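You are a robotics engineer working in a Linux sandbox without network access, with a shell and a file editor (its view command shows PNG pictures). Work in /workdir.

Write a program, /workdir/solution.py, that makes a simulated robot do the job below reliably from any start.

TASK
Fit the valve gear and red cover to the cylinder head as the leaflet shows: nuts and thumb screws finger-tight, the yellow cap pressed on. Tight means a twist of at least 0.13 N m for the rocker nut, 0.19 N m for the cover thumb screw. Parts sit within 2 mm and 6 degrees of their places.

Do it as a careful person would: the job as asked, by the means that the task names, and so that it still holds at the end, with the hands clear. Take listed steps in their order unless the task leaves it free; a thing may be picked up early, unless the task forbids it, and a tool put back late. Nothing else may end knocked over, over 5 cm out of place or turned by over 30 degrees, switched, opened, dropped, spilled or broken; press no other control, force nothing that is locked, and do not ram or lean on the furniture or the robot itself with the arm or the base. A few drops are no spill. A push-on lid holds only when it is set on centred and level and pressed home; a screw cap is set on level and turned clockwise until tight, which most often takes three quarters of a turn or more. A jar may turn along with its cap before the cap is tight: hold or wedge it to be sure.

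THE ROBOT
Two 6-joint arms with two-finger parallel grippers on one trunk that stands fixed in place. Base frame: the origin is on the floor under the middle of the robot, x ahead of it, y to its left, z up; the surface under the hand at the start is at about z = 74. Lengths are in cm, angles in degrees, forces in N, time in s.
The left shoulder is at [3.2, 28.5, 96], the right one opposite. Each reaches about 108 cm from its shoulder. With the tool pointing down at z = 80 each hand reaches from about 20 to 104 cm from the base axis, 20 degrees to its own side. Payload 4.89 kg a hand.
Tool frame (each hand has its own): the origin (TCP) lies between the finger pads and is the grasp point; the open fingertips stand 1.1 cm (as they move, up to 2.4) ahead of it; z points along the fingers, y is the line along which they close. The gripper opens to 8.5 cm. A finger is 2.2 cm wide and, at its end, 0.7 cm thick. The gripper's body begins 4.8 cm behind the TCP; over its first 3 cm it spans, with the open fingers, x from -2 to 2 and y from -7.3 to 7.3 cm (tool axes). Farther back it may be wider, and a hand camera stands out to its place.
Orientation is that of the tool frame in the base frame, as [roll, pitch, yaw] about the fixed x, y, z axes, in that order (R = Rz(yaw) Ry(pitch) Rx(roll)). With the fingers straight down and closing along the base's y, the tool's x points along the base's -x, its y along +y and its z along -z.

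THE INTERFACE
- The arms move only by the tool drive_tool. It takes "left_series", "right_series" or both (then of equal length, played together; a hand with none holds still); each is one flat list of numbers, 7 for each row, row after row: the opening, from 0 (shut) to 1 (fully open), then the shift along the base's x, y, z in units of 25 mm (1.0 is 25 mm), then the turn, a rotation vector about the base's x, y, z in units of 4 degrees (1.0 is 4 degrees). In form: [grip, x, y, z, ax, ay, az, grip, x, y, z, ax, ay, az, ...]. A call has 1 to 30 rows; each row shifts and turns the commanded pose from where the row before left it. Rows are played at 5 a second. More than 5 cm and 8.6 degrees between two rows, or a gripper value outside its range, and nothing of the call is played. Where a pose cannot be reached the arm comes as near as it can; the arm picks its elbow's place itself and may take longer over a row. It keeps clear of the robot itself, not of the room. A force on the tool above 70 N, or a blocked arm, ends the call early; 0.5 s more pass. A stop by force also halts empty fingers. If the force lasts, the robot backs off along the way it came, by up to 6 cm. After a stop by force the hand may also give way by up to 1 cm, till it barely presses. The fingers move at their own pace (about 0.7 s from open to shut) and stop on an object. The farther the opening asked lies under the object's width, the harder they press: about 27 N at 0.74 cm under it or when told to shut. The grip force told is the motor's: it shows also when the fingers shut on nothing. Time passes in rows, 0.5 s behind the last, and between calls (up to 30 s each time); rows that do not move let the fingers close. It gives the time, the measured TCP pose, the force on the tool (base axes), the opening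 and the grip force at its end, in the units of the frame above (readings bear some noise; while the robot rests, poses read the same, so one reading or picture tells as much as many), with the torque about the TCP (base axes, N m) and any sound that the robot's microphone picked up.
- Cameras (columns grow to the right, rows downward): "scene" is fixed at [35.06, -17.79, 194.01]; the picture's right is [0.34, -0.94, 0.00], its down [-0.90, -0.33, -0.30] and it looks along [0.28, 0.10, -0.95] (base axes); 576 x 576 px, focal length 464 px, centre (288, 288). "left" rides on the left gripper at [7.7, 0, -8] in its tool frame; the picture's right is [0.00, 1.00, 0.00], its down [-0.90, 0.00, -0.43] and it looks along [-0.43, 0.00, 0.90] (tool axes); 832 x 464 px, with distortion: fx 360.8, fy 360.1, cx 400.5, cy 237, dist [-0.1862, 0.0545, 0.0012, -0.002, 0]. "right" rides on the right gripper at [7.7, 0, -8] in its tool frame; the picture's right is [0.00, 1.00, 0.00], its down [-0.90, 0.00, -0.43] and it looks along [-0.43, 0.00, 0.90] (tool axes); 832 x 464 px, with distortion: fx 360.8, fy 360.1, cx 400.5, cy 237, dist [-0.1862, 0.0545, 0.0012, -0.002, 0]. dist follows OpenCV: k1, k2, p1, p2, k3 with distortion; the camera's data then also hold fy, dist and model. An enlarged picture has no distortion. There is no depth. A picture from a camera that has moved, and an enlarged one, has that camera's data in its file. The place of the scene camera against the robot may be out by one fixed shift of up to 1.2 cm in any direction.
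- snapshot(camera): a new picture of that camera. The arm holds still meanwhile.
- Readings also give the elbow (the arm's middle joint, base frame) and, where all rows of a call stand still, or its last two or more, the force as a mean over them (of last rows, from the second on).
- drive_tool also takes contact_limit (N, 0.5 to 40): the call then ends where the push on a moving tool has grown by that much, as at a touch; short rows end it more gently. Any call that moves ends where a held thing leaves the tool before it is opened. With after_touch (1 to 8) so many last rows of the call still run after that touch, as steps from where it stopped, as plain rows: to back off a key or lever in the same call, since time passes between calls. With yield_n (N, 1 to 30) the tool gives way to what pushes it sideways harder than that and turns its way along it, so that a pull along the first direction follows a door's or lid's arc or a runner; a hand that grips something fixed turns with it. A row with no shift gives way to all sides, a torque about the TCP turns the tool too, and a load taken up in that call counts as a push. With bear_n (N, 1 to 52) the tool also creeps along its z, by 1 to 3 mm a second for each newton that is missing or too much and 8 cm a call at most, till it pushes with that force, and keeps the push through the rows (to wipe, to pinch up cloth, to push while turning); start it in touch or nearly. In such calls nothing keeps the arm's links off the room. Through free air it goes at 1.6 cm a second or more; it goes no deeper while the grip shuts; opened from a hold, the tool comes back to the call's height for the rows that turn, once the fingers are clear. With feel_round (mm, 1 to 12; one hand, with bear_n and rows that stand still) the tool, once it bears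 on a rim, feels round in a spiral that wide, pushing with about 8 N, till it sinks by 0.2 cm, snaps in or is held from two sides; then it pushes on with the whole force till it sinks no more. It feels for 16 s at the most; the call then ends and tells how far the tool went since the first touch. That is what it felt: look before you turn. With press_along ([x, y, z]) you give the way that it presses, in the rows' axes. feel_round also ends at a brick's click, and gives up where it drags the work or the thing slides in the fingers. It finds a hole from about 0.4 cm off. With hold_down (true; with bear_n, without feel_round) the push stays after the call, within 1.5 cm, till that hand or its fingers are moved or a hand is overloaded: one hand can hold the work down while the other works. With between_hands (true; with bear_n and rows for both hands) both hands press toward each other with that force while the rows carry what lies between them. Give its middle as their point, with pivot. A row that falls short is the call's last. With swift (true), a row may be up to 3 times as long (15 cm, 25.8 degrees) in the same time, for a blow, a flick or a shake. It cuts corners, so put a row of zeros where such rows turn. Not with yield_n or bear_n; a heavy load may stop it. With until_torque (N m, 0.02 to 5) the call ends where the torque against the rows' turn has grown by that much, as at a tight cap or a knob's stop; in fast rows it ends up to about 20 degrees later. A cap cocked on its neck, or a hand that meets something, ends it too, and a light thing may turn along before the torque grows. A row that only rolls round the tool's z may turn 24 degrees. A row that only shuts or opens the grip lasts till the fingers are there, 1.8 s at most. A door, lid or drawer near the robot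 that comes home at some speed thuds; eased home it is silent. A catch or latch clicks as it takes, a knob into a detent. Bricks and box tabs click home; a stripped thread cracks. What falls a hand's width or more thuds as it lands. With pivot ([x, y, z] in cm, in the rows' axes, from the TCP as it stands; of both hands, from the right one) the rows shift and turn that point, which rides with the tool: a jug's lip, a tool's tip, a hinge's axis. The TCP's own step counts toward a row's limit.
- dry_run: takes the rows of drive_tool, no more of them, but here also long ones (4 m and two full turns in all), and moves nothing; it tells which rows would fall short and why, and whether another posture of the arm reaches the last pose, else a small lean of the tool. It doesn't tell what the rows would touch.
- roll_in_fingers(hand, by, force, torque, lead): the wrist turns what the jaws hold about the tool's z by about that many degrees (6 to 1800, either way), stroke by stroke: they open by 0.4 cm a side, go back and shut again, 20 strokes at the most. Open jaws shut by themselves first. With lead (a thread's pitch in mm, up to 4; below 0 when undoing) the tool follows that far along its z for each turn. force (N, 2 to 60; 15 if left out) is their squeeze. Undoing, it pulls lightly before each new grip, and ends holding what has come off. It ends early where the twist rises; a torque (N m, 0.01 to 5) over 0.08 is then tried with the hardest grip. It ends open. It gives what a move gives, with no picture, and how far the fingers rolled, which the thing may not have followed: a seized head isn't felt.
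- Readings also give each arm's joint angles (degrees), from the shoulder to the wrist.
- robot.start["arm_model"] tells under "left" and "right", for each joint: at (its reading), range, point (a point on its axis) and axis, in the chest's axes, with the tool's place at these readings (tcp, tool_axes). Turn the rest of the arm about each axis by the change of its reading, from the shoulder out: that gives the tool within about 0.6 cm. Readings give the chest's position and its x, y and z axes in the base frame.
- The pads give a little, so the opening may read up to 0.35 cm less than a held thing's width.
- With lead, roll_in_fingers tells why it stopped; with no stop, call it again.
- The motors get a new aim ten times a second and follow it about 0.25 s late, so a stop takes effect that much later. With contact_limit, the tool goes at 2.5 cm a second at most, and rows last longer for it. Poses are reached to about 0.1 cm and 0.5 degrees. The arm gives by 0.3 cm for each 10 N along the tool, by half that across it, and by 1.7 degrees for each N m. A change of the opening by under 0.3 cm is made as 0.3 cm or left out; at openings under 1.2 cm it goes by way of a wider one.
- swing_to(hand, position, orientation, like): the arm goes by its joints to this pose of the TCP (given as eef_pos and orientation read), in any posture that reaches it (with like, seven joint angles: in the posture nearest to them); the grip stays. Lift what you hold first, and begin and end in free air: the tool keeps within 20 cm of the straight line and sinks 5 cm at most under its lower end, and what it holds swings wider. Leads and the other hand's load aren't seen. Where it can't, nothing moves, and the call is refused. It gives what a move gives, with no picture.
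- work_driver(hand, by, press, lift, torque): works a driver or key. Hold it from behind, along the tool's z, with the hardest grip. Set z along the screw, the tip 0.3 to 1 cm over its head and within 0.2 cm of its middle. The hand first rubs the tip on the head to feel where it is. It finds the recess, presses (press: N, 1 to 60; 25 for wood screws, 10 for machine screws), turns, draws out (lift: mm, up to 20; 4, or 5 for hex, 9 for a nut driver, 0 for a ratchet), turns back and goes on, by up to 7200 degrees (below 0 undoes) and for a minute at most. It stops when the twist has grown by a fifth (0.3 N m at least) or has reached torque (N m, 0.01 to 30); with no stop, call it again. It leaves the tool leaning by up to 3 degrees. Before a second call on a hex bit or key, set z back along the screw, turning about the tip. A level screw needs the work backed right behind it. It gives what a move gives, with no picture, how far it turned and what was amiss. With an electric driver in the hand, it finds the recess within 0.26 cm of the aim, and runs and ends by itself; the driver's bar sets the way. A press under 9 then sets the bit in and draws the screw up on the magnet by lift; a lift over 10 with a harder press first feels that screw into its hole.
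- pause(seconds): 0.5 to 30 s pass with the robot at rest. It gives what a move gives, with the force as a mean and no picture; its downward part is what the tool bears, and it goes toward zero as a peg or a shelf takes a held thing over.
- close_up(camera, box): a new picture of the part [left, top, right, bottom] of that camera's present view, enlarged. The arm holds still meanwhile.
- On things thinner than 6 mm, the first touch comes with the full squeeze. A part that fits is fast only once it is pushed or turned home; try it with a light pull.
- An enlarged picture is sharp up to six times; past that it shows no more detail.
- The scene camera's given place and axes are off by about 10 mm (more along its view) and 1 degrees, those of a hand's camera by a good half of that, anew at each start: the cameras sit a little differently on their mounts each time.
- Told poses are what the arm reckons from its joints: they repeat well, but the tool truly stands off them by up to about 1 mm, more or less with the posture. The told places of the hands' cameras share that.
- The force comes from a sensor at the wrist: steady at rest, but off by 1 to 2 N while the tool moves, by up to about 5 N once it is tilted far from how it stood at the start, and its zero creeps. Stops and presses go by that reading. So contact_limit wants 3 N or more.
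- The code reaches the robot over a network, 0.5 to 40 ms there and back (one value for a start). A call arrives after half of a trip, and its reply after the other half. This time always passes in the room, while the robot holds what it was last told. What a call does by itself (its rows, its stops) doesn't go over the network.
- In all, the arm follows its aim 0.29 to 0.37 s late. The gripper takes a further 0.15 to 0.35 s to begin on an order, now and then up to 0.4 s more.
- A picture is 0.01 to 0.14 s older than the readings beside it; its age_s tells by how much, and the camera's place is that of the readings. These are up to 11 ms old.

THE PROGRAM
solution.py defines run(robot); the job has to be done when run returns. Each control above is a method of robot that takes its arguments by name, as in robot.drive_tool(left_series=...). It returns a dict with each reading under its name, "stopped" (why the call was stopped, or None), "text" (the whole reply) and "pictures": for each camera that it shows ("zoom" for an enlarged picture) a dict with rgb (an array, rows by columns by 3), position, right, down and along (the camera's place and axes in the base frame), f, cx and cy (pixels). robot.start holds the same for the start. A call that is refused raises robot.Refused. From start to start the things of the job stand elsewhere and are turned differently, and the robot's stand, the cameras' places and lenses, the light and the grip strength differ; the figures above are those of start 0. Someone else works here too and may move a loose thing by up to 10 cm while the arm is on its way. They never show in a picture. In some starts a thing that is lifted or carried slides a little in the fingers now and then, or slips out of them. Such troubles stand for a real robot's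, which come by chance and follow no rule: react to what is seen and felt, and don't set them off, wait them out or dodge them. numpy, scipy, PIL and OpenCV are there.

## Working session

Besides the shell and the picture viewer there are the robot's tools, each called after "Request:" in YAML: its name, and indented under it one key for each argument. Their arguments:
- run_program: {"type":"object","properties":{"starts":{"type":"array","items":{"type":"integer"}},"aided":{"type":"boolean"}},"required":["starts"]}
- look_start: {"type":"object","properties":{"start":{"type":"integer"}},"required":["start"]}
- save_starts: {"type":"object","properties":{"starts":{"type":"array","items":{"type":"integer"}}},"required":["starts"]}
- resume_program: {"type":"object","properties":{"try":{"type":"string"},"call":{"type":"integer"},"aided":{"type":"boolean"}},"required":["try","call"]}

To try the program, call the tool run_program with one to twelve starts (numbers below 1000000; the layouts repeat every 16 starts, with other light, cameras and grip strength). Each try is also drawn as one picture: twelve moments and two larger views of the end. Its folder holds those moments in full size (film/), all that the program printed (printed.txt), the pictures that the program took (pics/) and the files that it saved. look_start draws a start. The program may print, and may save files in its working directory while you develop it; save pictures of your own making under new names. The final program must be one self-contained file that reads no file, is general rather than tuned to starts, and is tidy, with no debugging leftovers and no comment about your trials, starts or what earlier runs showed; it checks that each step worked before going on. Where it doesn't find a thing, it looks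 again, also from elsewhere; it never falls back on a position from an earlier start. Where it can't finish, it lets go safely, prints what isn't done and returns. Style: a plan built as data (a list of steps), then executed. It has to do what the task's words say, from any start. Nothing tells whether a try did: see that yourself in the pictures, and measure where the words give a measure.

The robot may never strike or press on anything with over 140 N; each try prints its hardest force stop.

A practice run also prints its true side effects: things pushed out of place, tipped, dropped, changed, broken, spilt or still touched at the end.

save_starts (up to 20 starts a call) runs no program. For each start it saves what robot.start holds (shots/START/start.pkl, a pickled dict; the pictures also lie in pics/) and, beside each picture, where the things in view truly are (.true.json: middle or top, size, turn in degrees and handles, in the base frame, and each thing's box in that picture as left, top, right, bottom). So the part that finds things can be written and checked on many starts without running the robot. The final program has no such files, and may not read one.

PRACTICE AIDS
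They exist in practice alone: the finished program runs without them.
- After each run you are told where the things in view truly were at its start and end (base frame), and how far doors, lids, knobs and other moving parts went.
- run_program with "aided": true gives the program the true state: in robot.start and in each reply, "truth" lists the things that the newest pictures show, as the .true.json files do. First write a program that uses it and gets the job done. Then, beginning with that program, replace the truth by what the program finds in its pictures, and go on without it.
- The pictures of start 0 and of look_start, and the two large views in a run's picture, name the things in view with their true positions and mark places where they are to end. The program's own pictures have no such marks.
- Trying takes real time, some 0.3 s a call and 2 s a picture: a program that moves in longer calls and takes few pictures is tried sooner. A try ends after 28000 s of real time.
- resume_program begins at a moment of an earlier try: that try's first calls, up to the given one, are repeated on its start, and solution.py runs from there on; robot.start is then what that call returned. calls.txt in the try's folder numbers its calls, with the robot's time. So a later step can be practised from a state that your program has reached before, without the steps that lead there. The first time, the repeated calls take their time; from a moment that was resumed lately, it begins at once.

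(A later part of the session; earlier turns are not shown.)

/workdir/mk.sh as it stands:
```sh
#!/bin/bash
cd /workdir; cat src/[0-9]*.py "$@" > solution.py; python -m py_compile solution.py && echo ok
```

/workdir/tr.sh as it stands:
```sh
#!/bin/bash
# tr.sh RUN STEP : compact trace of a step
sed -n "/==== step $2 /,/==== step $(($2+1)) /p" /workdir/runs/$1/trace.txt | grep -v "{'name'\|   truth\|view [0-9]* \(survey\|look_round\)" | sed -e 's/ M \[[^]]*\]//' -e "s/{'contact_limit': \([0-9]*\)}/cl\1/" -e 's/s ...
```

Request:
resume_program:
  try: "028_start108"
  call: 114
  aided: true

```text
start 108: the program ran to its end; ended at 353 s after 102 calls; force stops 0; side effects: none; picture: runs/031_start108/film.png
truly, at the start (base frame, cm): pushrod middle [86.8, 38.4, 78.2], turned -86.0 degrees; rocker arm middle [65.9, 25.9, 74.7], turned 60.0 degrees; pivot collar middle [60.7, 18.2, 74.5], turned -91.0 degrees; pushrod middle [87.1, 34.4, 78.2], turned -86.0 degrees; rocker arm middle [85.1, 7.4, 74.7], turned 6.0 degrees; pivot collar middle [51.9, 13.7, 74.5], turned -95.0 degrees; pushrod middle [87.4, 30.4, 78.2], turned -86.0 degrees; rocker arm middle [68.2, 39.3, 74.7], turned -19.0 degrees; pivot collar middle [55.1, -7.1, 74.5], turned -79.0 degrees; pushrod middle [87.7, 26.4, 78.2], turned -86.0 degrees; rocker arm middle [79.7, 17.5, 74.7], turned 16.0 degrees; pivot collar middle [66.0, 19.8, 74.5], turned 82.0 degrees; rocker cover middle [81.5, -32.9, 78.9], turned 89.0 degrees; rocker nut middle [69.5, -39.4, 74.7], turned 153.0 degrees; rocker nut middle [54.6, -39.5, 74.7], turned 80.0 degrees; rocker nut middle [70.7, -32.9, 74.7], turned 178.0 degrees
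truly, at the end (base frame, cm): pushrod middle [69.2, 4.2, 79.0], turned -90.0 degrees; rocker arm middle [65.9, 25.9, 74.7], turned 60.0 degrees; pivot collar middle [60.7, 18.2, 74.5], turned -91.0 degrees; pushrod middle [69.2, -0.6, 79.0], turned -90.0 degrees; rocker arm middle [85.1, 7.4, 74.7], turned 6.0 degrees; pivot collar middle [51.9, 13.7, 74.5], turned -95.0 degrees; pushrod middle [69.2, -5.4, 79.0], turned -90.0 degrees; rocker arm middle [68.2, 39.3, 74.7], turned -19.0 degrees; pivot collar middle [55.1, -7.1, 74.5], turned -79.0 degrees; pushrod middle [69.2, -10.2, 79.0], turned -91.0 degrees; rocker arm middle [79.7, 17.5, 74.7], turned 16.0 degrees; pivot collar middle [66.0, 19.8, 74.5], turned 82.0 degrees; rocker cover middle [81.5, -32.9, 78.9], turned 89.0 degrees; rocker nut middle [69.5, -39.4, 74.7], turned 153.0 degrees; rocker nut middle [54.6, -39.5, 74.7], turned 80.0 degrees; rocker nut middle [70.7, -32.9, 74.7], turned 178.0 degrees
[0][1][2][3]stopped for debugging at call 216
```

```bash
cd /workdir && grep -B2 "    load" runs/031_start108/trace.txt | grep -v "^--" | cut -c1-200; ./tr.sh 031_start108 1; cd dev; python v.py 031_start108 $(grep "view.*sight_load" ../runs/031_start108/trace.txt | awk '{print $2}') crop c4
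```

```text
  view 3 sight_load
    fit pushrod [65.41 -7.82 84.25] yaw 0.0 axis [0. 0. 1.] moved [-0.  0. -0.] edges 0.72
    load [-0.04 -0.    1.46] shift [ 0. -0.  0.] turn [-0.  0. -0.]
  view 9 sight_load
    fit pushrod [65.5  -5.4  84.21] yaw 0.1 axis [-0. -0.  1.] moved [ 0.   -0.02 -0.  ] edges 0.71
    load [-0.04 -0.    1.54] shift [ 0. -0.  0.] turn [ 0.2 -0.  -0. ]
  view 15 sight_load
    fit pushrod [65.6  -0.6  84.24] yaw -0.1 axis [-0.01  0.01  1.  ] moved [ 0.05 -0.03  0.01] edges 0.56
    load [-0.05 -0.01  1.42] shift [-0.01 -0.01 -0.01] turn [ 0.2 -0.4  0. ]
  view 21 sight_load
    fit pushrod [65.51  1.79 84.28] yaw 0.3 axis [0. 0. 1.] moved [ 0.02 -0.    0.  ] edges 0.79
    load [ 0.03 -0.    1.41] shift [-0. -0. -0.] turn [-0.  -0.1  0. ]
==== step 1 pushrod call 140
141 l 1 [0. 0. 0.] -> [69.26,-10.15,88.05] [-179.8,0.0,180.0] F [0.5,-0.1,0.2] w 1.68 
142 l 3 [0. 0. 2.2] -> [69.27,-10.12,90.23] [-179.8,0.0,180.0] F [0.2,-0.2,-0.1] w 1.68 
143 l 12 [18.1 40.7 0.1] -> [87.37,30.52,90.32] [179.8,0.1,-175.9] F [-0.2,-0.8,0.3] w 1.68 
 view 6 sight_rod
 fit pushrod block [87.58 28.59 74. ] yaw 4.3 axis [0. 0. 1.] moved [0.03 0.01 0. ] edges 0.82
145 l 14 [ 0. 0.1 -5.5] cl8 -> [87.34,30.61,84.81] [179.8,0.1,-175.9] F [1.1,-0.3,0.5] w 1.68 
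 view 7 sight_rod
 fit pushrod block [87.56 28.53 74. ] yaw 4.2 axis [0. 0. 1.] moved [-0.01 0.01 0. ] edges 0.79
147 l 9 [ 0. 0. -2.5] cl5 -> [87.34,30.58,82.33] [179.8,0.1,-175.9] F [0.5,-0.2,0.4] w 1.68 
148 l 1 [0. 0. 0.] -> [87.35,30.58,82.35] [179.8,0.1,-175.9] F [0.3,-0.3,0.6] w 1.68 
 view 8 sight_rod
 fit pushrod block [87.58 28.51 74. ] yaw 4.2 axis [0. 0. 1.] moved [ 0.01 -0.01 0. ] edges 0.77
150 l 1 [0. 0. 0.] -> [87.35,30.58,82.34] [179.8,0.1,-175.9] F [0.4,-0.4,0.6] w 0.81 
151 l 3 [0. 0. 4.] -> [87.35,30.62,86.3] [179.8,0.1,-175.9] F [-0.1,-0.2,0.3] w 0.81 
152 l 11 [ -8.94 -14.71 4. ] -> [78.43,15.92,90.27] [179.8,-0.2,-176.4] F [0.8,0.6,-0.2] w 0.81 
153 l 4 [0. 0. 5.7] -> [78.45,15.92,96.0] [179.8,-0.1,-176.4] F [0.5,-0.1,-0.1] w 0.81 
154 l 11 [-12.9 -21.3 0. ] -> [65.61,-5.36,95.97] [179.8,0.2,-179.8] F [0.7,0.0,0.9] w 0.81 
155 l 7 [-0.1 0. -4. ] cl10 -> [65.43,-5.4,91.95] [179.8,0.2,-179.9] F [1.0,-1.3,0.8] w 0.81 
 view 9 sight_load
 fit pushrod [65.5 -5.4 84.21] yaw 0.1 axis [-0. -0. 1.] moved [ 0. -0.02 -0. ] edges 0.71
 load [-0.04 -0. 1.54] shift [ 0. -0. 0.] turn [ 0.2 -0. -0. ]
157 l 4 [3.8 0.1 0. ] -> [69.24,-5.29,91.96] [179.8,0.2,-179.9] F [0.5,0.3,-0.2] w 0.81 
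158 l 5 [ 0. -0.1 -2.9] cl10 -> [69.27,-5.38,89.08] [179.8,0.2,-179.9] F [0.7,-0.2,0.7] w 0.81 
 view 10 sight_work
 fit cylinder head [72.06 -2.94 79.75] yaw 0.1 axis [0. 0. 1.] moved [ 0.01 -0.01 0. ] edges 0.65
160 l 30 [ 0. 0. -5.91] cl5 -> [69.26,-5.38,83.14] [179.8,0.2,-179.8] F [-0.3,0.1,2.9] w 0.81 
161 l 4 [ 0. 0. -0.79] cl5 -> [69.26,-5.38,83.14] [179.8,0.2,-179.8] F [0.3,-0.3,1.6] w 0.81 TOUCH3
162 l 1 [0. 0. 0.] -> [69.26,-5.38,83.14] [179.8,0.2,-179.8] F [0.3,-0.3,1.0] w 1.68 
163 l 6 [0. 0. 5.] -> [69.22,-5.39,88.14] [179.8,0.2,-179.8] F [0.2,-0.5,0.3] w 1.68 
 view 11 inspect
 fit pushrod [69.28 -5.36 75.35] yaw -29.9 axis [0. 0. 1.] moved [ 0.02 -0.02 0. ] edges 0.63
 inspected pushrod rolled 0 felt False
==== step 2 pushrod call 164
```

View /workdir/view/a.png

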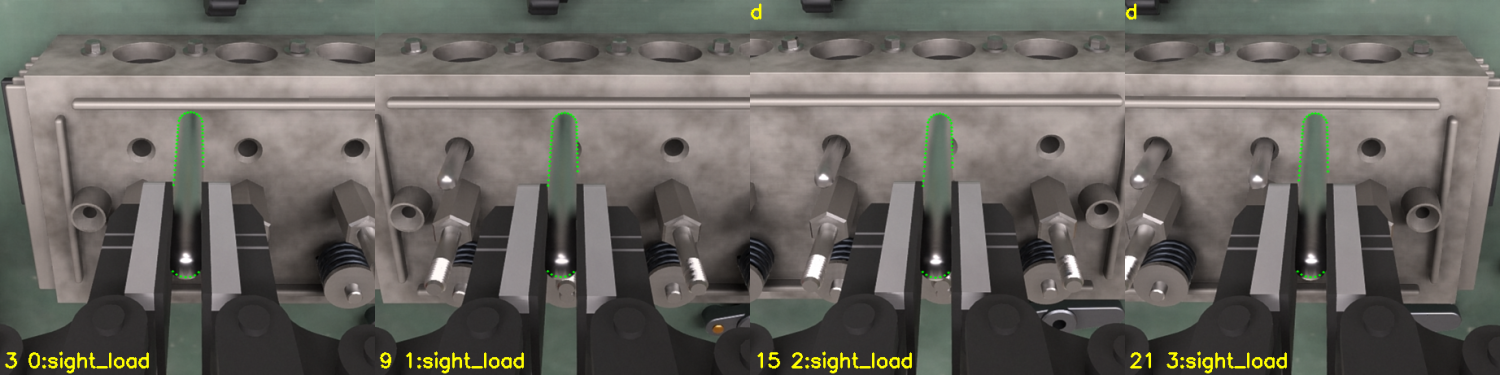

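```bash
cd /workdir && ./mk.sh dev/dbg.py && rm -rf src_bak_032 && cp -r src src_bak_032 && df -h . | tail -1 && du -sh runs
```

```text
ok
/dev/vda        252G   17G   65G  21% /
16G	runs
```

Request:
run_program:
  starts: [110,111,112,113,114,115,116,117,118,119]

```text
start 110: the program ran to its end; ended at 2582 s after 868 calls; force stops 0; side effects: none; picture: runs/032_start110/film.png
truly, at the start (base frame, cm): pushrod middle [73.0, 36.0, 78.2], turned -90.0 degrees; rocker arm middle [89.8, 38.7, 74.7], turned -5.0 degrees; pivot collar middle [73.3, 5.3, 74.5], turned 16.0 degrees; pushrod middle [73.0, 32.0, 78.2], turned -90.0 degrees; rocker arm middle [52.6, 18.0, 74.7], turned 74.0 degrees; pivot collar middle [50.5, 28.9, 74.5], turned 63.0 degrees; pushrod middle [73.0, 28.0, 78.2], turned -90.0 degrees; rocker arm middle [49.4, 0.9, 74.7], turned 126.0 degrees; pivot collar middle [64.1, 35.7, 74.5], turned -138.0 degrees; pushrod middle [73.0, 24.0, 78.2], turned -90.0 degrees; rocker arm middle [85.6, 29.2, 74.7], turned 37.0 degrees; pivot collar middle [44.9, -8.4, 74.5], turned -117.0 degrees; rocker cover middle [69.2, -39.7, 78.9], turned 148.0 degrees; rocker nut middle [55.9, -23.8, 74.7], turned 59.0 degrees; rocker nut middle [46.5, -14.9, 74.7], turned 131.0 degrees; rocker nut middle [72.2, -10.4, 74.7], turned -178.0 degrees
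truly, at the end (base frame, cm): pushrod middle [59.2, 4.2, 79.0], turned -87.0 degrees; rocker arm middle [62.2, 4.1, 83.0], turned -90.0 degrees; pivot collar middle [61.5, -5.4, 84.3], turned 16.0 degrees; pushrod middle [59.2, -0.7, 79.0], turned -88.0 degrees; rocker arm middle [62.2, -5.4, 83.0], turned -92.0 degrees; pivot collar middle [61.6, -0.6, 84.3], turned 2.0 degrees; pushrod middle [59.2, -5.5, 79.0], turned -90.0 degrees; rocker arm middle [62.2, -10.2, 83.0], turned -89.0 degrees; pivot collar middle [61.6, 4.2, 84.3], turned -160.0 degrees; pushrod middle [59.2, -10.2, 79.0], turned -90.0 degrees; rocker arm middle [62.2, -0.7, 83.0], turned -91.0 degrees; pivot collar middle [61.6, -10.3, 84.3], turned -128.0 degrees; rocker cover middle [62.0, -3.0, 84.7], turned -90.0 degrees; rocker nut middle [61.6, -10.2, 85.5], turned 40.0 degrees; cover thumb screw middle [62.0, -12.6, 84.6], turned 122.0 degrees; cover thumb screw middle [62.0, 6.6, 84.6], turned 124.0 degrees
(survey c123 v40 lacks ) [0][1][2][3][4]  slide rocker 67 [ 0.03  0.01 -0.05] [-0.   0.1 -3.5]
[5][6][7]Trying again: the rocker sits askew.
  slide rocker 91 [-0.22  0.01 -0.01] [ 0.  -5.2  1.6]
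Trying again: the rocker has swung in the fingers.
[8][9][10][11]Trying again: a collar is not where it was.
(survey c485 v136 lacks ) [12][13][14][15]Trying again: the nut slipped out of the right hand.
(survey c631 v175 lacks ) [16][17]Trying again: the cap slipped out of the left hand.
(survey c732 v201 lacks ) [18][19][20][21]All parts are fitted.

start 111: the program ran to its end; ended at 3292 s after 1142 calls; force stops 0; side effects: none; picture: runs/032_start111/film.png
truly, at the start (base frame, cm): pushrod middle [73.0, 26.0, 78.2], turned -90.0 degrees; rocker arm middle [46.7, 1.4, 74.7], turned 8.0 degrees; pivot collar middle [87.6, 26.2, 74.5], turned -19.0 degrees; pushrod middle [73.0, 22.0, 78.2], turned -90.0 degrees; rocker arm middle [43.3, 15.1, 74.7], turned -134.0 degrees; pivot collar middle [56.5, 16.5, 74.5], turned -5.0 degrees; pushrod middle [73.0, 18.0, 78.2], turned -90.0 degrees; rocker arm middle [62.8, 10.2, 74.7], turned 110.0 degrees; pivot collar middle [82.7, 11.9, 74.5], turned -70.0 degrees; pushrod middle [73.0, 14.0, 78.2], turned -90.0 degrees; rocker arm middle [64.0, 17.5, 74.7], turned 98.0 degrees; pivot collar middle [48.6, -23.8, 74.5], turned -26.0 degrees; rocker cover middle [66.2, -40.7, 78.9], turned 175.0 degrees; rocker nut middle [52.6, -20.2, 74.7], turned 80.0 degrees; rocker nut middle [54.1, -28.1, 74.7], turned -143.0 degrees; rocker nut middle [49.7, -30.4, 74.7], turned 168.0 degrees
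truly, at the end (base frame, cm): pushrod middle [59.2, -5.8, 79.0], turned -90.0 degrees; rocker arm middle [62.2, -20.2, 83.0], turned -91.0 degrees; pivot collar middle [61.6, -5.9, 84.3], turned -53.0 degrees; pushrod middle [59.2, -10.6, 79.0], turned -90.0 degrees; rocker arm middle [62.2, -5.8, 83.0], turned -91.0 degrees; pivot collar middle [61.6, -15.4, 84.3], turned -19.0 degrees; pushrod middle [59.2, -15.4, 79.0], turned -90.0 degrees; rocker arm middle [62.2, -15.5, 83.0], turned -90.0 degrees; pivot collar middle [61.6, -10.6, 84.3], turned -86.0 degrees; pushrod middle [59.2, -20.2, 79.0], turned -135.0 degrees; rocker arm middle [62.2, -10.6, 83.0], turned -90.0 degrees; pivot collar middle [61.6, -20.2, 84.3], turned -24.0 degrees; rocker cover middle [62.0, -13.0, 84.7], turned -90.0 degrees; rocker nut middle [61.6, -20.2, 85.5], turned 99.0 degrees; rocker nut middle [61.6, -15.4, 85.5], turned 155.0 degrees; rocker nut middle [61.6, -10.6, 85.5], turned -140.0 degrees
(survey c118 v39 lacks ) [0][1][2][3][4][5][6][7][8][9][10][11][12][13][14][15][16][17][18][19][20][21]Trying again: the cap did not snap home.
(survey c734 v188 lacks cap) Trying again: the cap did not snap home.
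(survey c805 v209 lacks cap) Trying again: the cap did not snap home.
(survey c893 v234 lacks cap) Trying again: the cap did not snap home.
(survey c965 v255 lacks cap) Trying again: the cap did not snap home.
(survey c1052 v280 lacks cap) Trying again: the cap did not snap home.
(survey c1123 v301 lacks cap) Trying again: the cap did not snap home.
Stopped: the cap took too many tries. Not fitted: cap.

start 112: the program ran to its end; ended at 2225 s after 681 calls; force stops 0; side effects: none; picture: runs/032_start112/film.png
truly, at the start (base frame, cm): pushrod middle [76.8, 33.3, 78.2], turned -93.0 degrees; rocker arm middle [55.7, 18.4, 74.7], turned -96.0 degrees; pivot collar middle [68.5, 24.1, 74.5], turned -125.0 degrees; pushrod middle [76.7, 29.3, 78.2], turned -93.0 degrees; rocker arm middle [48.4, 29.0, 74.7], turned 115.0 degrees; pivot collar middle [50.9, 11.9, 74.5], turned -174.0 degrees; pushrod middle [76.5, 25.3, 78.2], turned -93.0 degrees; rocker arm middle [63.9, 11.0, 74.7], turned 118.0 degrees; pivot collar middle [57.5, 23.6, 74.5], turned 109.0 degrees; pushrod middle [76.3, 21.4, 78.2], turned -93.0 degrees; rocker arm middle [89.3, 30.7, 74.7], turned 53.0 degrees; pivot collar middle [55.5, -11.2, 74.5], turned -17.0 degrees; rocker cover middle [85.2, -47.6, 78.9], turned 143.0 degrees; rocker nut middle [77.0, -14.4, 74.7], turned 40.0 degrees; rocker nut middle [64.8, -45.9, 74.7], turned 138.0 degrees; rocker nut middle [57.6, -21.3, 74.7], turned -16.0 degrees
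truly, at the end (base frame, cm): pushrod middle [64.2, -0.8, 79.0], turned -90.0 degrees; rocker arm middle [67.2, -10.5, 83.0], turned -90.0 degrees; pivot collar middle [66.6, -5.7, 84.3], turned -154.0 degrees; pushrod middle [64.2, -5.7, 79.0], turned -90.0 degrees; rocker arm middle [67.1, -5.6, 83.0], turned -90.0 degrees; pivot collar middle [66.6, -10.5, 84.3], turned 172.0 degrees; pushrod middle [64.2, -10.4, 79.0], turned -90.0 degrees; rocker arm middle [67.2, -15.2, 83.0], turned -89.0 degrees; pivot collar middle [66.6, -0.9, 84.3], turned 82.0 degrees; pushrod middle [64.2, -15.3, 79.0], turned -90.0 degrees; rocker arm middle [67.2, -0.8, 83.0], turned -90.0 degrees; pivot collar middle [66.6, -15.3, 84.3], turned -23.0 degrees; rocker cover middle [67.0, -8.0, 84.7], turned 90.0 degrees; rocker nut middle [66.6, -0.8, 85.5], turned 40.0 degrees; rocker nut middle [66.6, -10.4, 85.5], turned 160.0 degrees; rocker nut middle [66.6, -15.2, 85.5], turned -20.0 degrees
(survey c124 v39 lacks ) [0][1][2][3][4][5][6][7][8][9][10][11][12][13][14][15][16][17][18][19][20][21]All parts are fitted.

start 113: the program ran to its end; ended at 2219 s after 683 calls; force stops 0; side effects: none; picture: runs/032_start113/film.png
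truly, at the start (base frame, cm): pushrod middle [73.6, 25.1, 78.2], turned -85.0 degrees; rocker arm middle [46.7, 6.1, 74.7], turned 145.0 degrees; pivot collar middle [53.5, 10.3, 74.5], turned -3.0 degrees; pushrod middle [74.0, 21.1, 78.2], turned -85.0 degrees; rocker arm middle [94.1, 26.1, 74.7], turned 144.0 degrees; pivot collar middle [50.8, -0.5, 74.5], turned 97.0 degrees; pushrod middle [74.3, 17.1, 78.2], turned -85.0 degrees; rocker arm middle [66.0, 13.5, 74.7], turned 148.0 degrees; pivot collar middle [45.7, -10.9, 74.5], turned 158.0 degrees; pushrod middle [74.7, 13.2, 78.2], turned -85.0 degrees; rocker arm middle [55.9, 30.5, 74.7], turned -52.0 degrees; pivot collar middle [48.9, -15.8, 74.5], turned 7.0 degrees; rocker cover middle [63.9, -44.6, 78.9], turned 31.0 degrees; rocker nut middle [51.6, -24.3, 74.7], turned -145.0 degrees; rocker nut middle [42.0, -26.4, 74.7], turned 171.0 degrees; rocker nut middle [47.8, -19.6, 74.7], turned 26.0 degrees
truly, at the end (base frame, cm): pushrod middle [59.2, -0.8, 79.0], turned -75.0 degrees; rocker arm middle [62.2, -15.2, 83.0], turned -90.0 degrees; pivot collar middle [61.6, -0.9, 84.3], turned 29.0 degrees; pushrod middle [59.2, -5.6, 79.0], turned -91.0 degrees; rocker arm middle [62.1, -0.8, 83.0], turned -90.0 degrees; pivot collar middle [61.6, -10.5, 84.3], turned 128.0 degrees; pushrod middle [59.2, -10.4, 79.0], turned -90.0 degrees; rocker arm middle [62.2, -10.4, 83.0], turned -90.0 degrees; pivot collar middle [61.6, -5.6, 84.3], turned 157.0 degrees; pushrod middle [59.2, -15.2, 79.0], turned -90.0 degrees; rocker arm middle [62.2, -5.6, 83.0], turned -89.0 degrees; pivot collar middle [61.6, -15.3, 84.3], turned -38.0 degrees; rocker cover middle [62.0, -8.0, 84.7], turned 90.0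 degrees; rocker nut middle [61.6, -15.2, 85.5], turned -142.0 degrees; rocker nut middle [61.6, -0.8, 85.5], turned 159.0 degrees; rocker nut middle [61.6, -10.4, 85.5], turned 41.0 degrees
<v41 rocker [95. 26. 75.] t0 1.08> (survey c123 v41 lacks ) [0][1][2][3][4][5]Trying again: the rocker slipped out of the left hand.
(survey c301 v90 lacks ) [6][7][8][9][10][11][12][13][14][15][16][17][18][19]  slide thumb screw 165 [0.22 0.02 0.02] [ 0.3 -2.2 -0.3]
[20][21]All parts are fitted.

start 114: the program ran to its end; ended at 2495 s after 748 calls; force stops 0; side effects: none; picture: runs/032_start114/film.png
truly, at the start (base frame, cm): pushrod middle [78.0, 41.0, 78.2], turned -90.0 degrees; rocker arm middle [80.5, 11.7, 74.7], turned -167.0 degrees; pivot collar middle [72.0, 41.0, 74.5], turned 80.0 degrees; pushrod middle [78.0, 37.0, 78.2], turned -90.0 degrees; rocker arm middle [89.7, 31.0, 74.7], turned -65.0 degrees; pivot collar middle [53.0, 15.6, 74.5], turned -124.0 degrees; pushrod middle [78.0, 33.0, 78.2], turned -90.0 degrees; rocker arm middle [58.5, 24.2, 74.7], turned -37.0 degrees; pivot collar middle [62.7, 35.2, 74.5], turned 145.0 degrees; pushrod middle [78.0, 29.0, 78.2], turned -90.0 degrees; rocker arm middle [80.1, -4.1, 74.7], turned 29.0 degrees; pivot collar middle [52.6, -8.9, 74.5], turned 53.0 degrees; rocker cover middle [66.0, -35.1, 78.9], turned -170.0 degrees; rocker nut middle [48.3, 14.5, 74.7], turned -34.0 degrees; rocker nut middle [55.7, -4.0, 74.7], turned -41.0 degrees; rocker nut middle [55.6, 0.1, 74.7], turned -178.0 degrees
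truly, at the end (base frame, cm): pushrod middle [64.2, 9.1, 79.0], turned -105.0 degrees; rocker arm middle [67.2, -0.3, 83.0], turned -90.0 degrees; pivot collar middle [66.7, 9.2, 84.3], turned 50.0 degrees; pushrod middle [64.2, 4.4, 79.0], turned -90.0 degrees; rocker arm middle [67.2, 9.2, 83.0], turned -91.0 degrees; pivot collar middle [66.6, -0.4, 84.3], turned -141.0 degrees; pushrod middle [64.2, -0.5, 79.0], turned -90.0 degrees; rocker arm middle [67.2, 4.4, 83.0], turned -90.0 degrees; pivot collar middle [66.7, 4.4, 84.3], turned 115.0 degrees; pushrod middle [64.2, -5.2, 79.0], turned -36.0 degrees; rocker arm middle [67.2, -5.2, 83.0], turned -90.0 degrees; rocker cover middle [67.0, 2.0, 84.7], turned -90.0 degrees; rocker nut middle [66.6, -0.4, 85.5], turned 161.0 degrees; cover thumb screw middle [67.0, 11.6, 84.6], turned 122.0 degrees; cover thumb screw middle [67.0, -7.6, 84.6], turned 121.0 degrees; filler cap middle [67.0, 2.0, 89.4], turned -100.0 degrees
<v43 thumb screw [72. 21. 75.] t80 1.10> (survey c128 v43 lacks ) [0]Trying again: the pushrod slipped out of the left hand.
<v66 pushrod [ 93. -19.  75.] t81 0.94> (survey c203 v66 lacks ) [1][2][3][4][5][6][7][8][9][10][11][12][13][14][15][16]  slide thumb screw 161 [-0.2   0.01  0.  ] [-0.  -2.6  0.2]
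[17][18][19][20]  slide thumb screw 180 [0.29 0.   0.07] [ 0.  -0.   0.8]
[21]All parts are fitted.

start 115: the program ran to its end; ended at 1863 s after 639 calls; force stops 0; side effects: none; picture: runs/032_start115/film.png
truly, at the start (base frame, cm): pushrod middle [63.2, 38.1, 78.2], turned -78.0 degrees; rocker arm middle [44.4, 7.7, 74.7], turned 78.0 degrees; pivot collar middle [68.2, 5.8, 74.5], turned -74.0 degrees; pushrod middle [64.0, 34.2, 78.2], turned -78.0 degrees; rocker arm middle [39.6, 16.9, 74.7], turned 103.0 degrees; pivot collar middle [52.1, 34.4, 74.5], turned 105.0 degrees; pushrod middle [64.9, 30.3, 78.2], turned -78.0 degrees; rocker arm middle [76.8, 35.0, 74.7], turned 108.0 degrees; pivot collar middle [46.5, 2.3, 74.5], turned -151.0 degrees; pushrod middle [65.7, 26.3, 78.2], turned -78.0 degrees; rocker arm middle [39.0, -0.1, 74.7], turned 75.0 degrees; pivot collar middle [55.4, 24.8, 74.5], turned 29.0 degrees; rocker cover middle [58.7, -31.9, 78.9], turned -3.0 degrees; rocker nut middle [49.1, -21.2, 74.7], turned -89.0 degrees; rocker nut middle [41.5, -9.2, 74.7], turned 158.0 degrees; rocker nut middle [44.6, -16.5, 74.7], turned 51.0 degrees
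truly, at the end (base frame, cm): pushrod middle [54.3, 4.2, 79.0], turned -90.0 degrees; rocker arm middle [57.2, -5.4, 83.0], turned -90.0 degrees; pivot collar middle [56.6, -5.4, 84.3], turned -73.0 degrees; pushrod middle [54.2, -0.6, 79.0], turned -70.0 degrees; rocker arm middle [57.1, 4.2, 83.0], turned -90.0 degrees; pivot collar middle [56.6, 4.2, 84.3], turned 77.0 degrees; pushrod middle [54.2, -5.4, 79.0], turned -90.0 degrees; rocker arm middle [57.3, -0.6, 83.0], turned -89.0 degrees; pivot collar middle [56.6, -10.2, 84.3], turned -135.0 degrees; pushrod middle [54.2, -10.2, 79.0], turned -90.0 degrees; rocker arm middle [57.2, -10.2, 83.0], turned -90.0 degrees; pivot collar middle [56.7, -0.6, 84.3], turned -1.0 degrees; rocker cover middle [57.1, -3.1, 84.7], turned 90.0 degrees; rocker nut middle [56.6, -10.2, 85.5], turned -20.0 degrees; rocker nut middle [56.6, -5.4, 85.5], turned 160.0 degrees; rocker nut middle [56.6, -0.6, 85.5], turned 40.0 degrees
<v44 rocker [40. 17. 75.] t0 0.92> <v44 thumb screw [37. 21. 75.] t96 0.96> (survey c131 v44 lacks ) [0][1][2][3][4][5][6][7][8][9][10][11][12][13][14][15][16][17][18][19]Trying again: the right arm finds no clear way.
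(survey c612 v166 lacks ) Trying again: the right arm finds no clear way.
Trying again: the right arm finds no clear way.
Trying again: the right arm finds no clear way.
Trying again: the right arm finds no clear way.
Trying again: the right arm finds no clear way.
Trying again: the right arm finds no clear way.
Trying again: the right arm finds no clear way.
Trying again: the right arm finds no clear way.
Trying again: the right arm finds no clear way.
Trying again: the right arm finds no clear way.
Trying again: the right arm finds no clear way.
Trying again: the right arm finds no clear way.
Trying again: the right arm finds no clear way.
Stopped: the thumb screw took too many tries. Not fitted: thumb screw, thumb screw, cap.

start 116: the program ran to its end; ended at 3571 s after 1264 calls; force stops 0; side effects: none; picture: runs/032_start116/film.png
truly, at the start (base frame, cm): pushrod middle [73.0, 46.0, 78.2], turned -90.0 degrees; rocker arm middle [66.7, 29.9, 74.7], turned 177.0 degrees; pivot collar middle [52.2, 30.8, 74.5], turned 111.0 degrees; pushrod middle [73.0, 42.0, 78.2], turned -90.0 degrees; rocker arm middle [49.5, 6.2, 74.7], turned 69.0 degrees; pivot collar middle [74.0, 17.8, 74.5], turned -29.0 degrees; pushrod middle [73.0, 38.0, 78.2], turned -90.0 degrees; rocker arm middle [74.8, 8.5, 74.7], turned -170.0 degrees; pivot collar middle [50.5, 17.0, 74.5], turned 90.0 degrees; pushrod middle [73.0, 34.0, 78.2], turned -90.0 degrees; rocker arm middle [47.4, 43.0, 74.7], turned -151.0 degrees; pivot collar middle [58.3, 26.7, 74.5], turned 124.0 degrees; rocker cover middle [68.9, -26.6, 78.9], turned -100.0 degrees; rocker nut middle [51.4, -35.3, 74.7], turned 77.0 degrees; rocker nut middle [54.4, -19.7, 74.7], turned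 -140.0 degrees; rocker nut middle [43.3, -16.0, 74.7], turned -160.0 degrees
truly, at the end (base frame, cm): pushrod middle [59.2, 14.2, 79.0], turned -105.0 degrees; rocker arm middle [62.2, 9.3, 83.0], turned -90.0 degrees; pivot collar middle [61.6, 9.3, 84.3], turned 82.0 degrees; pushrod middle [59.2, 9.4, 79.0], turned -89.0 degrees; rocker arm middle [62.2, -0.2, 83.0], turned -89.0 degrees; pivot collar middle [61.6, 4.5, 84.3], turned -55.0 degrees; pushrod middle [59.2, 4.6, 79.0], turned -90.0 degrees; rocker arm middle [62.1, 4.5, 83.0], turned -91.0 degrees; pivot collar middle [61.5, -0.2, 84.3], turned 60.0 degrees; pushrod middle [59.2, -0.3, 79.0], turned -90.0 degrees; pivot collar middle [61.6, 14.2, 84.3], turned -38.0 degrees; rocker cover middle [61.9, 7.0, 84.7], turned -90.0 degrees; rocker nut middle [61.6, -0.2, 85.5], turned -141.0 degrees; cover thumb screw middle [62.0, 16.6, 84.6], turned 146.0 degrees; cover thumb screw middle [62.0, -2.6, 84.6], turned 104.0 degrees; filler cap middle [61.9, 7.0, 89.4], turned 1.0 degrees
<v43 thumb screw [86. 36. 75.] t82 1.14> (survey c126 v43 lacks ) [0][1][2][3][4][5][6][7][8][9][10]Trying again: the collar slipped out of the left hand.
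(survey c413 v122 lacks ) Trying again: the collar slipped out of the left hand.
<v142 thumb screw [86. 36. 75.] t82 1.17> (survey c484 v142 lacks ) [11][12][13][14][15][16][17][18][19][20]  slide thumb screw 195 [-0.11  0.   -0.01] [-0.1 -1.6  0.2]
[21]Trying again: the cap did not snap home.
(survey c835 v228 lacks cap) Trying again: the cap did not snap home.
(survey c915 v252 lacks cap) Trying again: the cap did not snap home.
(survey c1006 v277 lacks cap) Trying again: the cap did not snap home.
(survey c1079 v298 lacks cap) Trying again: the cap did not snap home.
(survey c1173 v325 lacks cap) Trying again: the cap did not snap home.
(survey c1245 v346 lacks cap) Trying again: the cap did not snap home.
Stopped: the cap took too many tries. Not fitted: cap.

start 117: the program ran to its end; ended at 3138 s after 1027 calls; force stops 0; side effects: none; picture: runs/032_start117/film.png
truly, at the start (base frame, cm): pushrod middle [68.0, 31.0, 78.2], turned -90.0 degrees; rocker arm middle [78.8, 28.6, 74.7], turned 146.0 degrees; pivot collar middle [62.0, 34.4, 74.5], turned 51.0 degrees; pushrod middle [68.0, 27.0, 78.2], turned -90.0 degrees; rocker arm middle [40.1, 11.0, 74.7], turned -78.0 degrees; pivot collar middle [48.1, 11.1, 74.5], turned 171.0 degrees; pushrod middle [68.0, 23.0, 78.2], turned -90.0 degrees; rocker arm middle [49.5, 36.4, 74.7], turned 33.0 degrees; pivot collar middle [46.3, -4.4, 74.5], turned 135.0 degrees; pushrod middle [68.0, 19.0, 78.2], turned -90.0 degrees; rocker arm middle [43.8, 26.3, 74.7], turned -12.0 degrees; pivot collar middle [38.6, 35.3, 74.5], turned -138.0 degrees; rocker cover middle [63.2, -46.5, 78.9], turned 4.0 degrees; rocker nut middle [68.3, -4.1, 74.7], turned -23.0 degrees; rocker nut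 middle [45.3, 5.5, 74.7], turned -11.0 degrees; rocker nut middle [45.7, -22.7, 74.7], turned 18.0 degrees
truly, at the end (base frame, cm): pushrod middle [54.2, -0.9, 79.0], turned -90.0 degrees; rocker arm middle [57.1, -5.6, 83.0], turned -89.0 degrees; pivot collar middle [56.6, -5.6, 84.3], turned 22.0 degrees; pushrod middle [54.2, -5.6, 79.0], turned -90.0 degrees; rocker arm middle [57.2, -15.2, 83.0], turned -89.0 degrees; pivot collar middle [56.5, -10.4, 84.3], turned 171.0 degrees; pushrod middle [54.2, -10.4, 79.0], turned -90.0 degrees; rocker arm middle [57.2, -0.8, 83.0], turned -90.0 degrees; pivot collar middle [56.6, -15.2, 84.3], turned 135.0 degrees; pushrod middle [54.2, -15.2, 79.0], turned -90.0 degrees; rocker arm middle [57.1, -10.4, 83.0], turned -90.0 degrees; pivot collar middle [56.6, -0.8, 84.3], turned 172.0 degrees; rocker cover middle [57.0, -8.0, 84.7], turned 90.0 degrees; rocker nut middle [56.6, -10.4, 85.5], turned 100.0 degrees; rocker nut middle [56.6, -5.6, 85.5], turned -21.0 degrees; rocker nut middle [56.6, -15.2, 85.5], turned -21.0 degrees
<v44 thumb screw [ 67. -10.  75.] t82 1.27> (survey c135 v44 lacks ) [0][1][2][3][4][5][6][7][8][9][10][11]Trying again: a collar is not where it was.
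<v131 thumb screw [ 67. -10.  75.] t82 1.25> <v134 collar [39. 35. 75.] t0 1.05> (survey c479 v134 lacks ) [12][13][14][15][16]  slide thumb screw 167 [0.26 0.01 0.04] [-1.   0.  -1.4]
[17][18][19]Trying again: the left arm did not get through (out of reach).
(survey c711 v190 lacks ) Trying again: the left arm did not get through (out of reach).
(survey c764 v206 lacks ) Trying again: the left arm did not get through (out of reach).
(survey c805 v218 lacks ) Trying again: the left arm did not get through (out of reach).
(survey c859 v234 lacks ) Trying again: the left arm did not get through (out of reach).
(survey c902 v246 lacks ) [20][21]All parts are fitted.

start 118: the program ran to its end; ended at 3526 s after 1262 calls; force stops 0; side effects: none; picture: runs/032_start118/film.png
truly, at the start (base frame, cm): pushrod middle [70.7, 28.8, 78.2], turned -86.0 degrees; rocker arm middle [53.9, 32.9, 74.7], turned 76.0 degrees; pivot collar middle [66.3, 38.4, 74.5], turned 166.0 degrees; pushrod middle [71.0, 24.8, 78.2], turned -86.0 degrees; rocker arm middle [61.4, 17.2, 74.7], turned -108.0 degrees; pivot collar middle [43.4, -9.7, 74.5], turned 47.0 degrees; pushrod middle [71.3, 20.8, 78.2], turned -86.0 degrees; rocker arm middle [77.5, -9.0, 74.7], turned -157.0 degrees; pivot collar middle [51.3, -4.6, 74.5], turned 14.0 degrees; pushrod middle [71.6, 16.8, 78.2], turned -86.0 degrees; rocker arm middle [50.7, 17.5, 74.7], turned -2.0 degrees; pivot collar middle [72.1, -4.1, 74.5], turned 7.0 degrees; rocker cover middle [64.3, -36.0, 78.9], turned 1.0 degrees; rocker nut middle [54.1, 10.6, 74.7], turned 54.0 degrees; rocker nut middle [78.6, -30.4, 74.7], turned -132.0 degrees; rocker nut middle [49.9, -34.8, 74.7], turned -101.0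 degrees
truly, at the end (base frame, cm): pushrod middle [59.2, -0.9, 79.0], turned -90.0 degrees; rocker arm middle [62.2, -0.7, 83.0], turned -89.0 degrees; pivot collar middle [61.6, -0.8, 84.3], turned 129.0 degrees; pushrod middle [59.2, -5.6, 79.0], turned -90.0 degrees; rocker arm middle [62.2, -10.5, 83.0], turned -90.0 degrees; pivot collar middle [61.6, -5.6, 84.3], turned 53.0 degrees; pushrod middle [59.2, -10.4, 79.0], turned -90.0 degrees; rocker arm middle [62.2, -15.3, 83.0], turned -91.0 degrees; pivot collar middle [61.6, -15.2, 84.3], turned 23.0 degrees; pushrod middle [59.1, -15.2, 79.0], turned -90.0 degrees; rocker arm middle [62.2, -5.6, 83.0], turned -90.0 degrees; pivot collar middle [61.6, -10.4, 84.3], turned -127.0 degrees; rocker cover middle [62.0, -8.0, 84.7], turned 90.0 degrees; rocker nut middle [61.6, -10.4, 85.5], turned 40.0 degrees; rocker nut middle [61.6, -5.6, 85.5], turned 40.0 degrees; rocker nut middle [61.6, -0.8, 85.5], turned -81.0 degrees
<v41 thumb screw [93. 25. 75.] t82 1.12> (survey c126 v41 lacks ) [0][1][2][3][4][5][6][7][8][9][10][11][12][13][14][15][16][17][18][19][20]  slide thumb screw 157 [-0.03  0.02 -0.02] [-0.3 -2.9  1.3]
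  slide thumb screw 161 [-0.42  0.01 -0.02] [-0.3  1.6 -0.4]
Trying again: the thumb screw cannot be fitted as it is held.
  slide thumb screw 165 [-0.22 -0.02 -0.02] [ 0.2 -1.1 -0.3]
(survey c697 v182 lacks ) [21]Trying again: the cap did not snap home.
(survey c821 v214 lacks cap) Trying again: the cap did not snap home.
(survey c905 v239 lacks cap) Trying again: the cap did not snap home.
(survey c980 v260 lacks cap) Trying again: the cap did not snap home.
(survey c1081 v289 lacks cap) Trying again: the cap did not snap home.
(survey c1154 v310 lacks cap) Trying again: the cap did not snap home.
(survey c1243 v335 lacks cap) Trying again: the cap did not snap home.
Stopped: the cap took too many tries. Not fitted: cap.

start 119: the program ran to its end; ended at 2613 s after 820 calls; force stops 0; side effects: none; picture: runs/032_start119/film.png
truly, at the start (base frame, cm): pushrod middle [67.3, 28.3, 78.2], turned -93.0 degrees; rocker arm middle [79.2, 29.0, 74.7], turned -160.0 degrees; pivot collar middle [39.1, 1.1, 74.5], turned 152.0 degrees; pushrod middle [67.1, 24.3, 78.2], turned -93.0 degrees; rocker arm middle [81.5, 19.6, 74.7], turned -39.0 degrees; pivot collar middle [46.3, -7.6, 74.5], turned -97.0 degrees; pushrod middle [66.9, 20.3, 78.2], turned -93.0 degrees; rocker arm middle [52.6, 31.9, 74.7], turned -88.0 degrees; pivot collar middle [60.0, 22.5, 74.5], turned 150.0 degrees; pushrod middle [66.7, 16.3, 78.2], turned -93.0 degrees; rocker arm middle [53.3, 23.6, 74.7], turned 30.0 degrees; pivot collar middle [46.8, 10.8, 74.5], turned 14.0 degrees; rocker cover middle [72.9, -44.4, 78.9], turned 51.0 degrees; rocker nut middle [63.2, -26.0, 74.7], turned 156.0 degrees; rocker nut middle [43.0, -12.5, 74.7], turned -27.0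 degrees; rocker nut middle [42.5, -43.6, 74.7], turned -55.0 degrees
truly, at the end (base frame, cm): pushrod middle [54.2, -0.8, 79.0], turned -90.0 degrees; rocker arm middle [57.2, -5.6, 83.0], turned -90.0 degrees; pivot collar middle [56.6, -10.4, 84.3], turned 144.0 degrees; pushrod middle [54.3, -5.6, 79.0], turned -90.0 degrees; rocker arm middle [57.2, -0.8, 83.0], turned -91.0 degrees; pivot collar middle [56.6, -15.2, 84.3], turned -113.0 degrees; pushrod middle [54.2, -10.4, 79.0], turned -90.0 degrees; rocker arm middle [57.1, -10.4, 83.0], turned -91.0 degrees; pivot collar middle [56.6, -0.9, 84.3], turned 121.0 degrees; pushrod middle [54.3, -15.2, 79.0], turned -136.0 degrees; rocker arm middle [57.2, -15.2, 83.0], turned -90.0 degrees; pivot collar middle [56.6, -5.6, 84.3], turned -8.0 degrees; rocker cover middle [57.0, -8.0, 84.7], turned 90.0 degrees; rocker nut middle [56.6, -10.4, 85.5], turned -20.0 degrees; cover thumb screw middle [57.0, -17.6, 84.6], turned 144.0 degrees; cover thumb screw middle [57.0, 1.6, 84.6], turned 135.0 degrees
<v44 thumb screw [73. -2. 75.] t82 1.12> (survey c132 v44 lacks ) [0][1][2][3][4]Trying again: a rocker is not where it was.
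(survey c296 v86 lacks ) [5][6][7][8][9][10][11][12][13][14][15][16]  slide thumb screw 165 [ 0.36  0.   -0.02] [-0.6  4.3 -0.4]
[17][18][19][20]  slide thumb screw 182 [-0.19  0.    0.01] [-0.2 -2.9  0.3]
Trying again: the thumb screw cannot be fitted as it is held.
(survey c754 v199 lacks ) [21]All parts are fitted.
```

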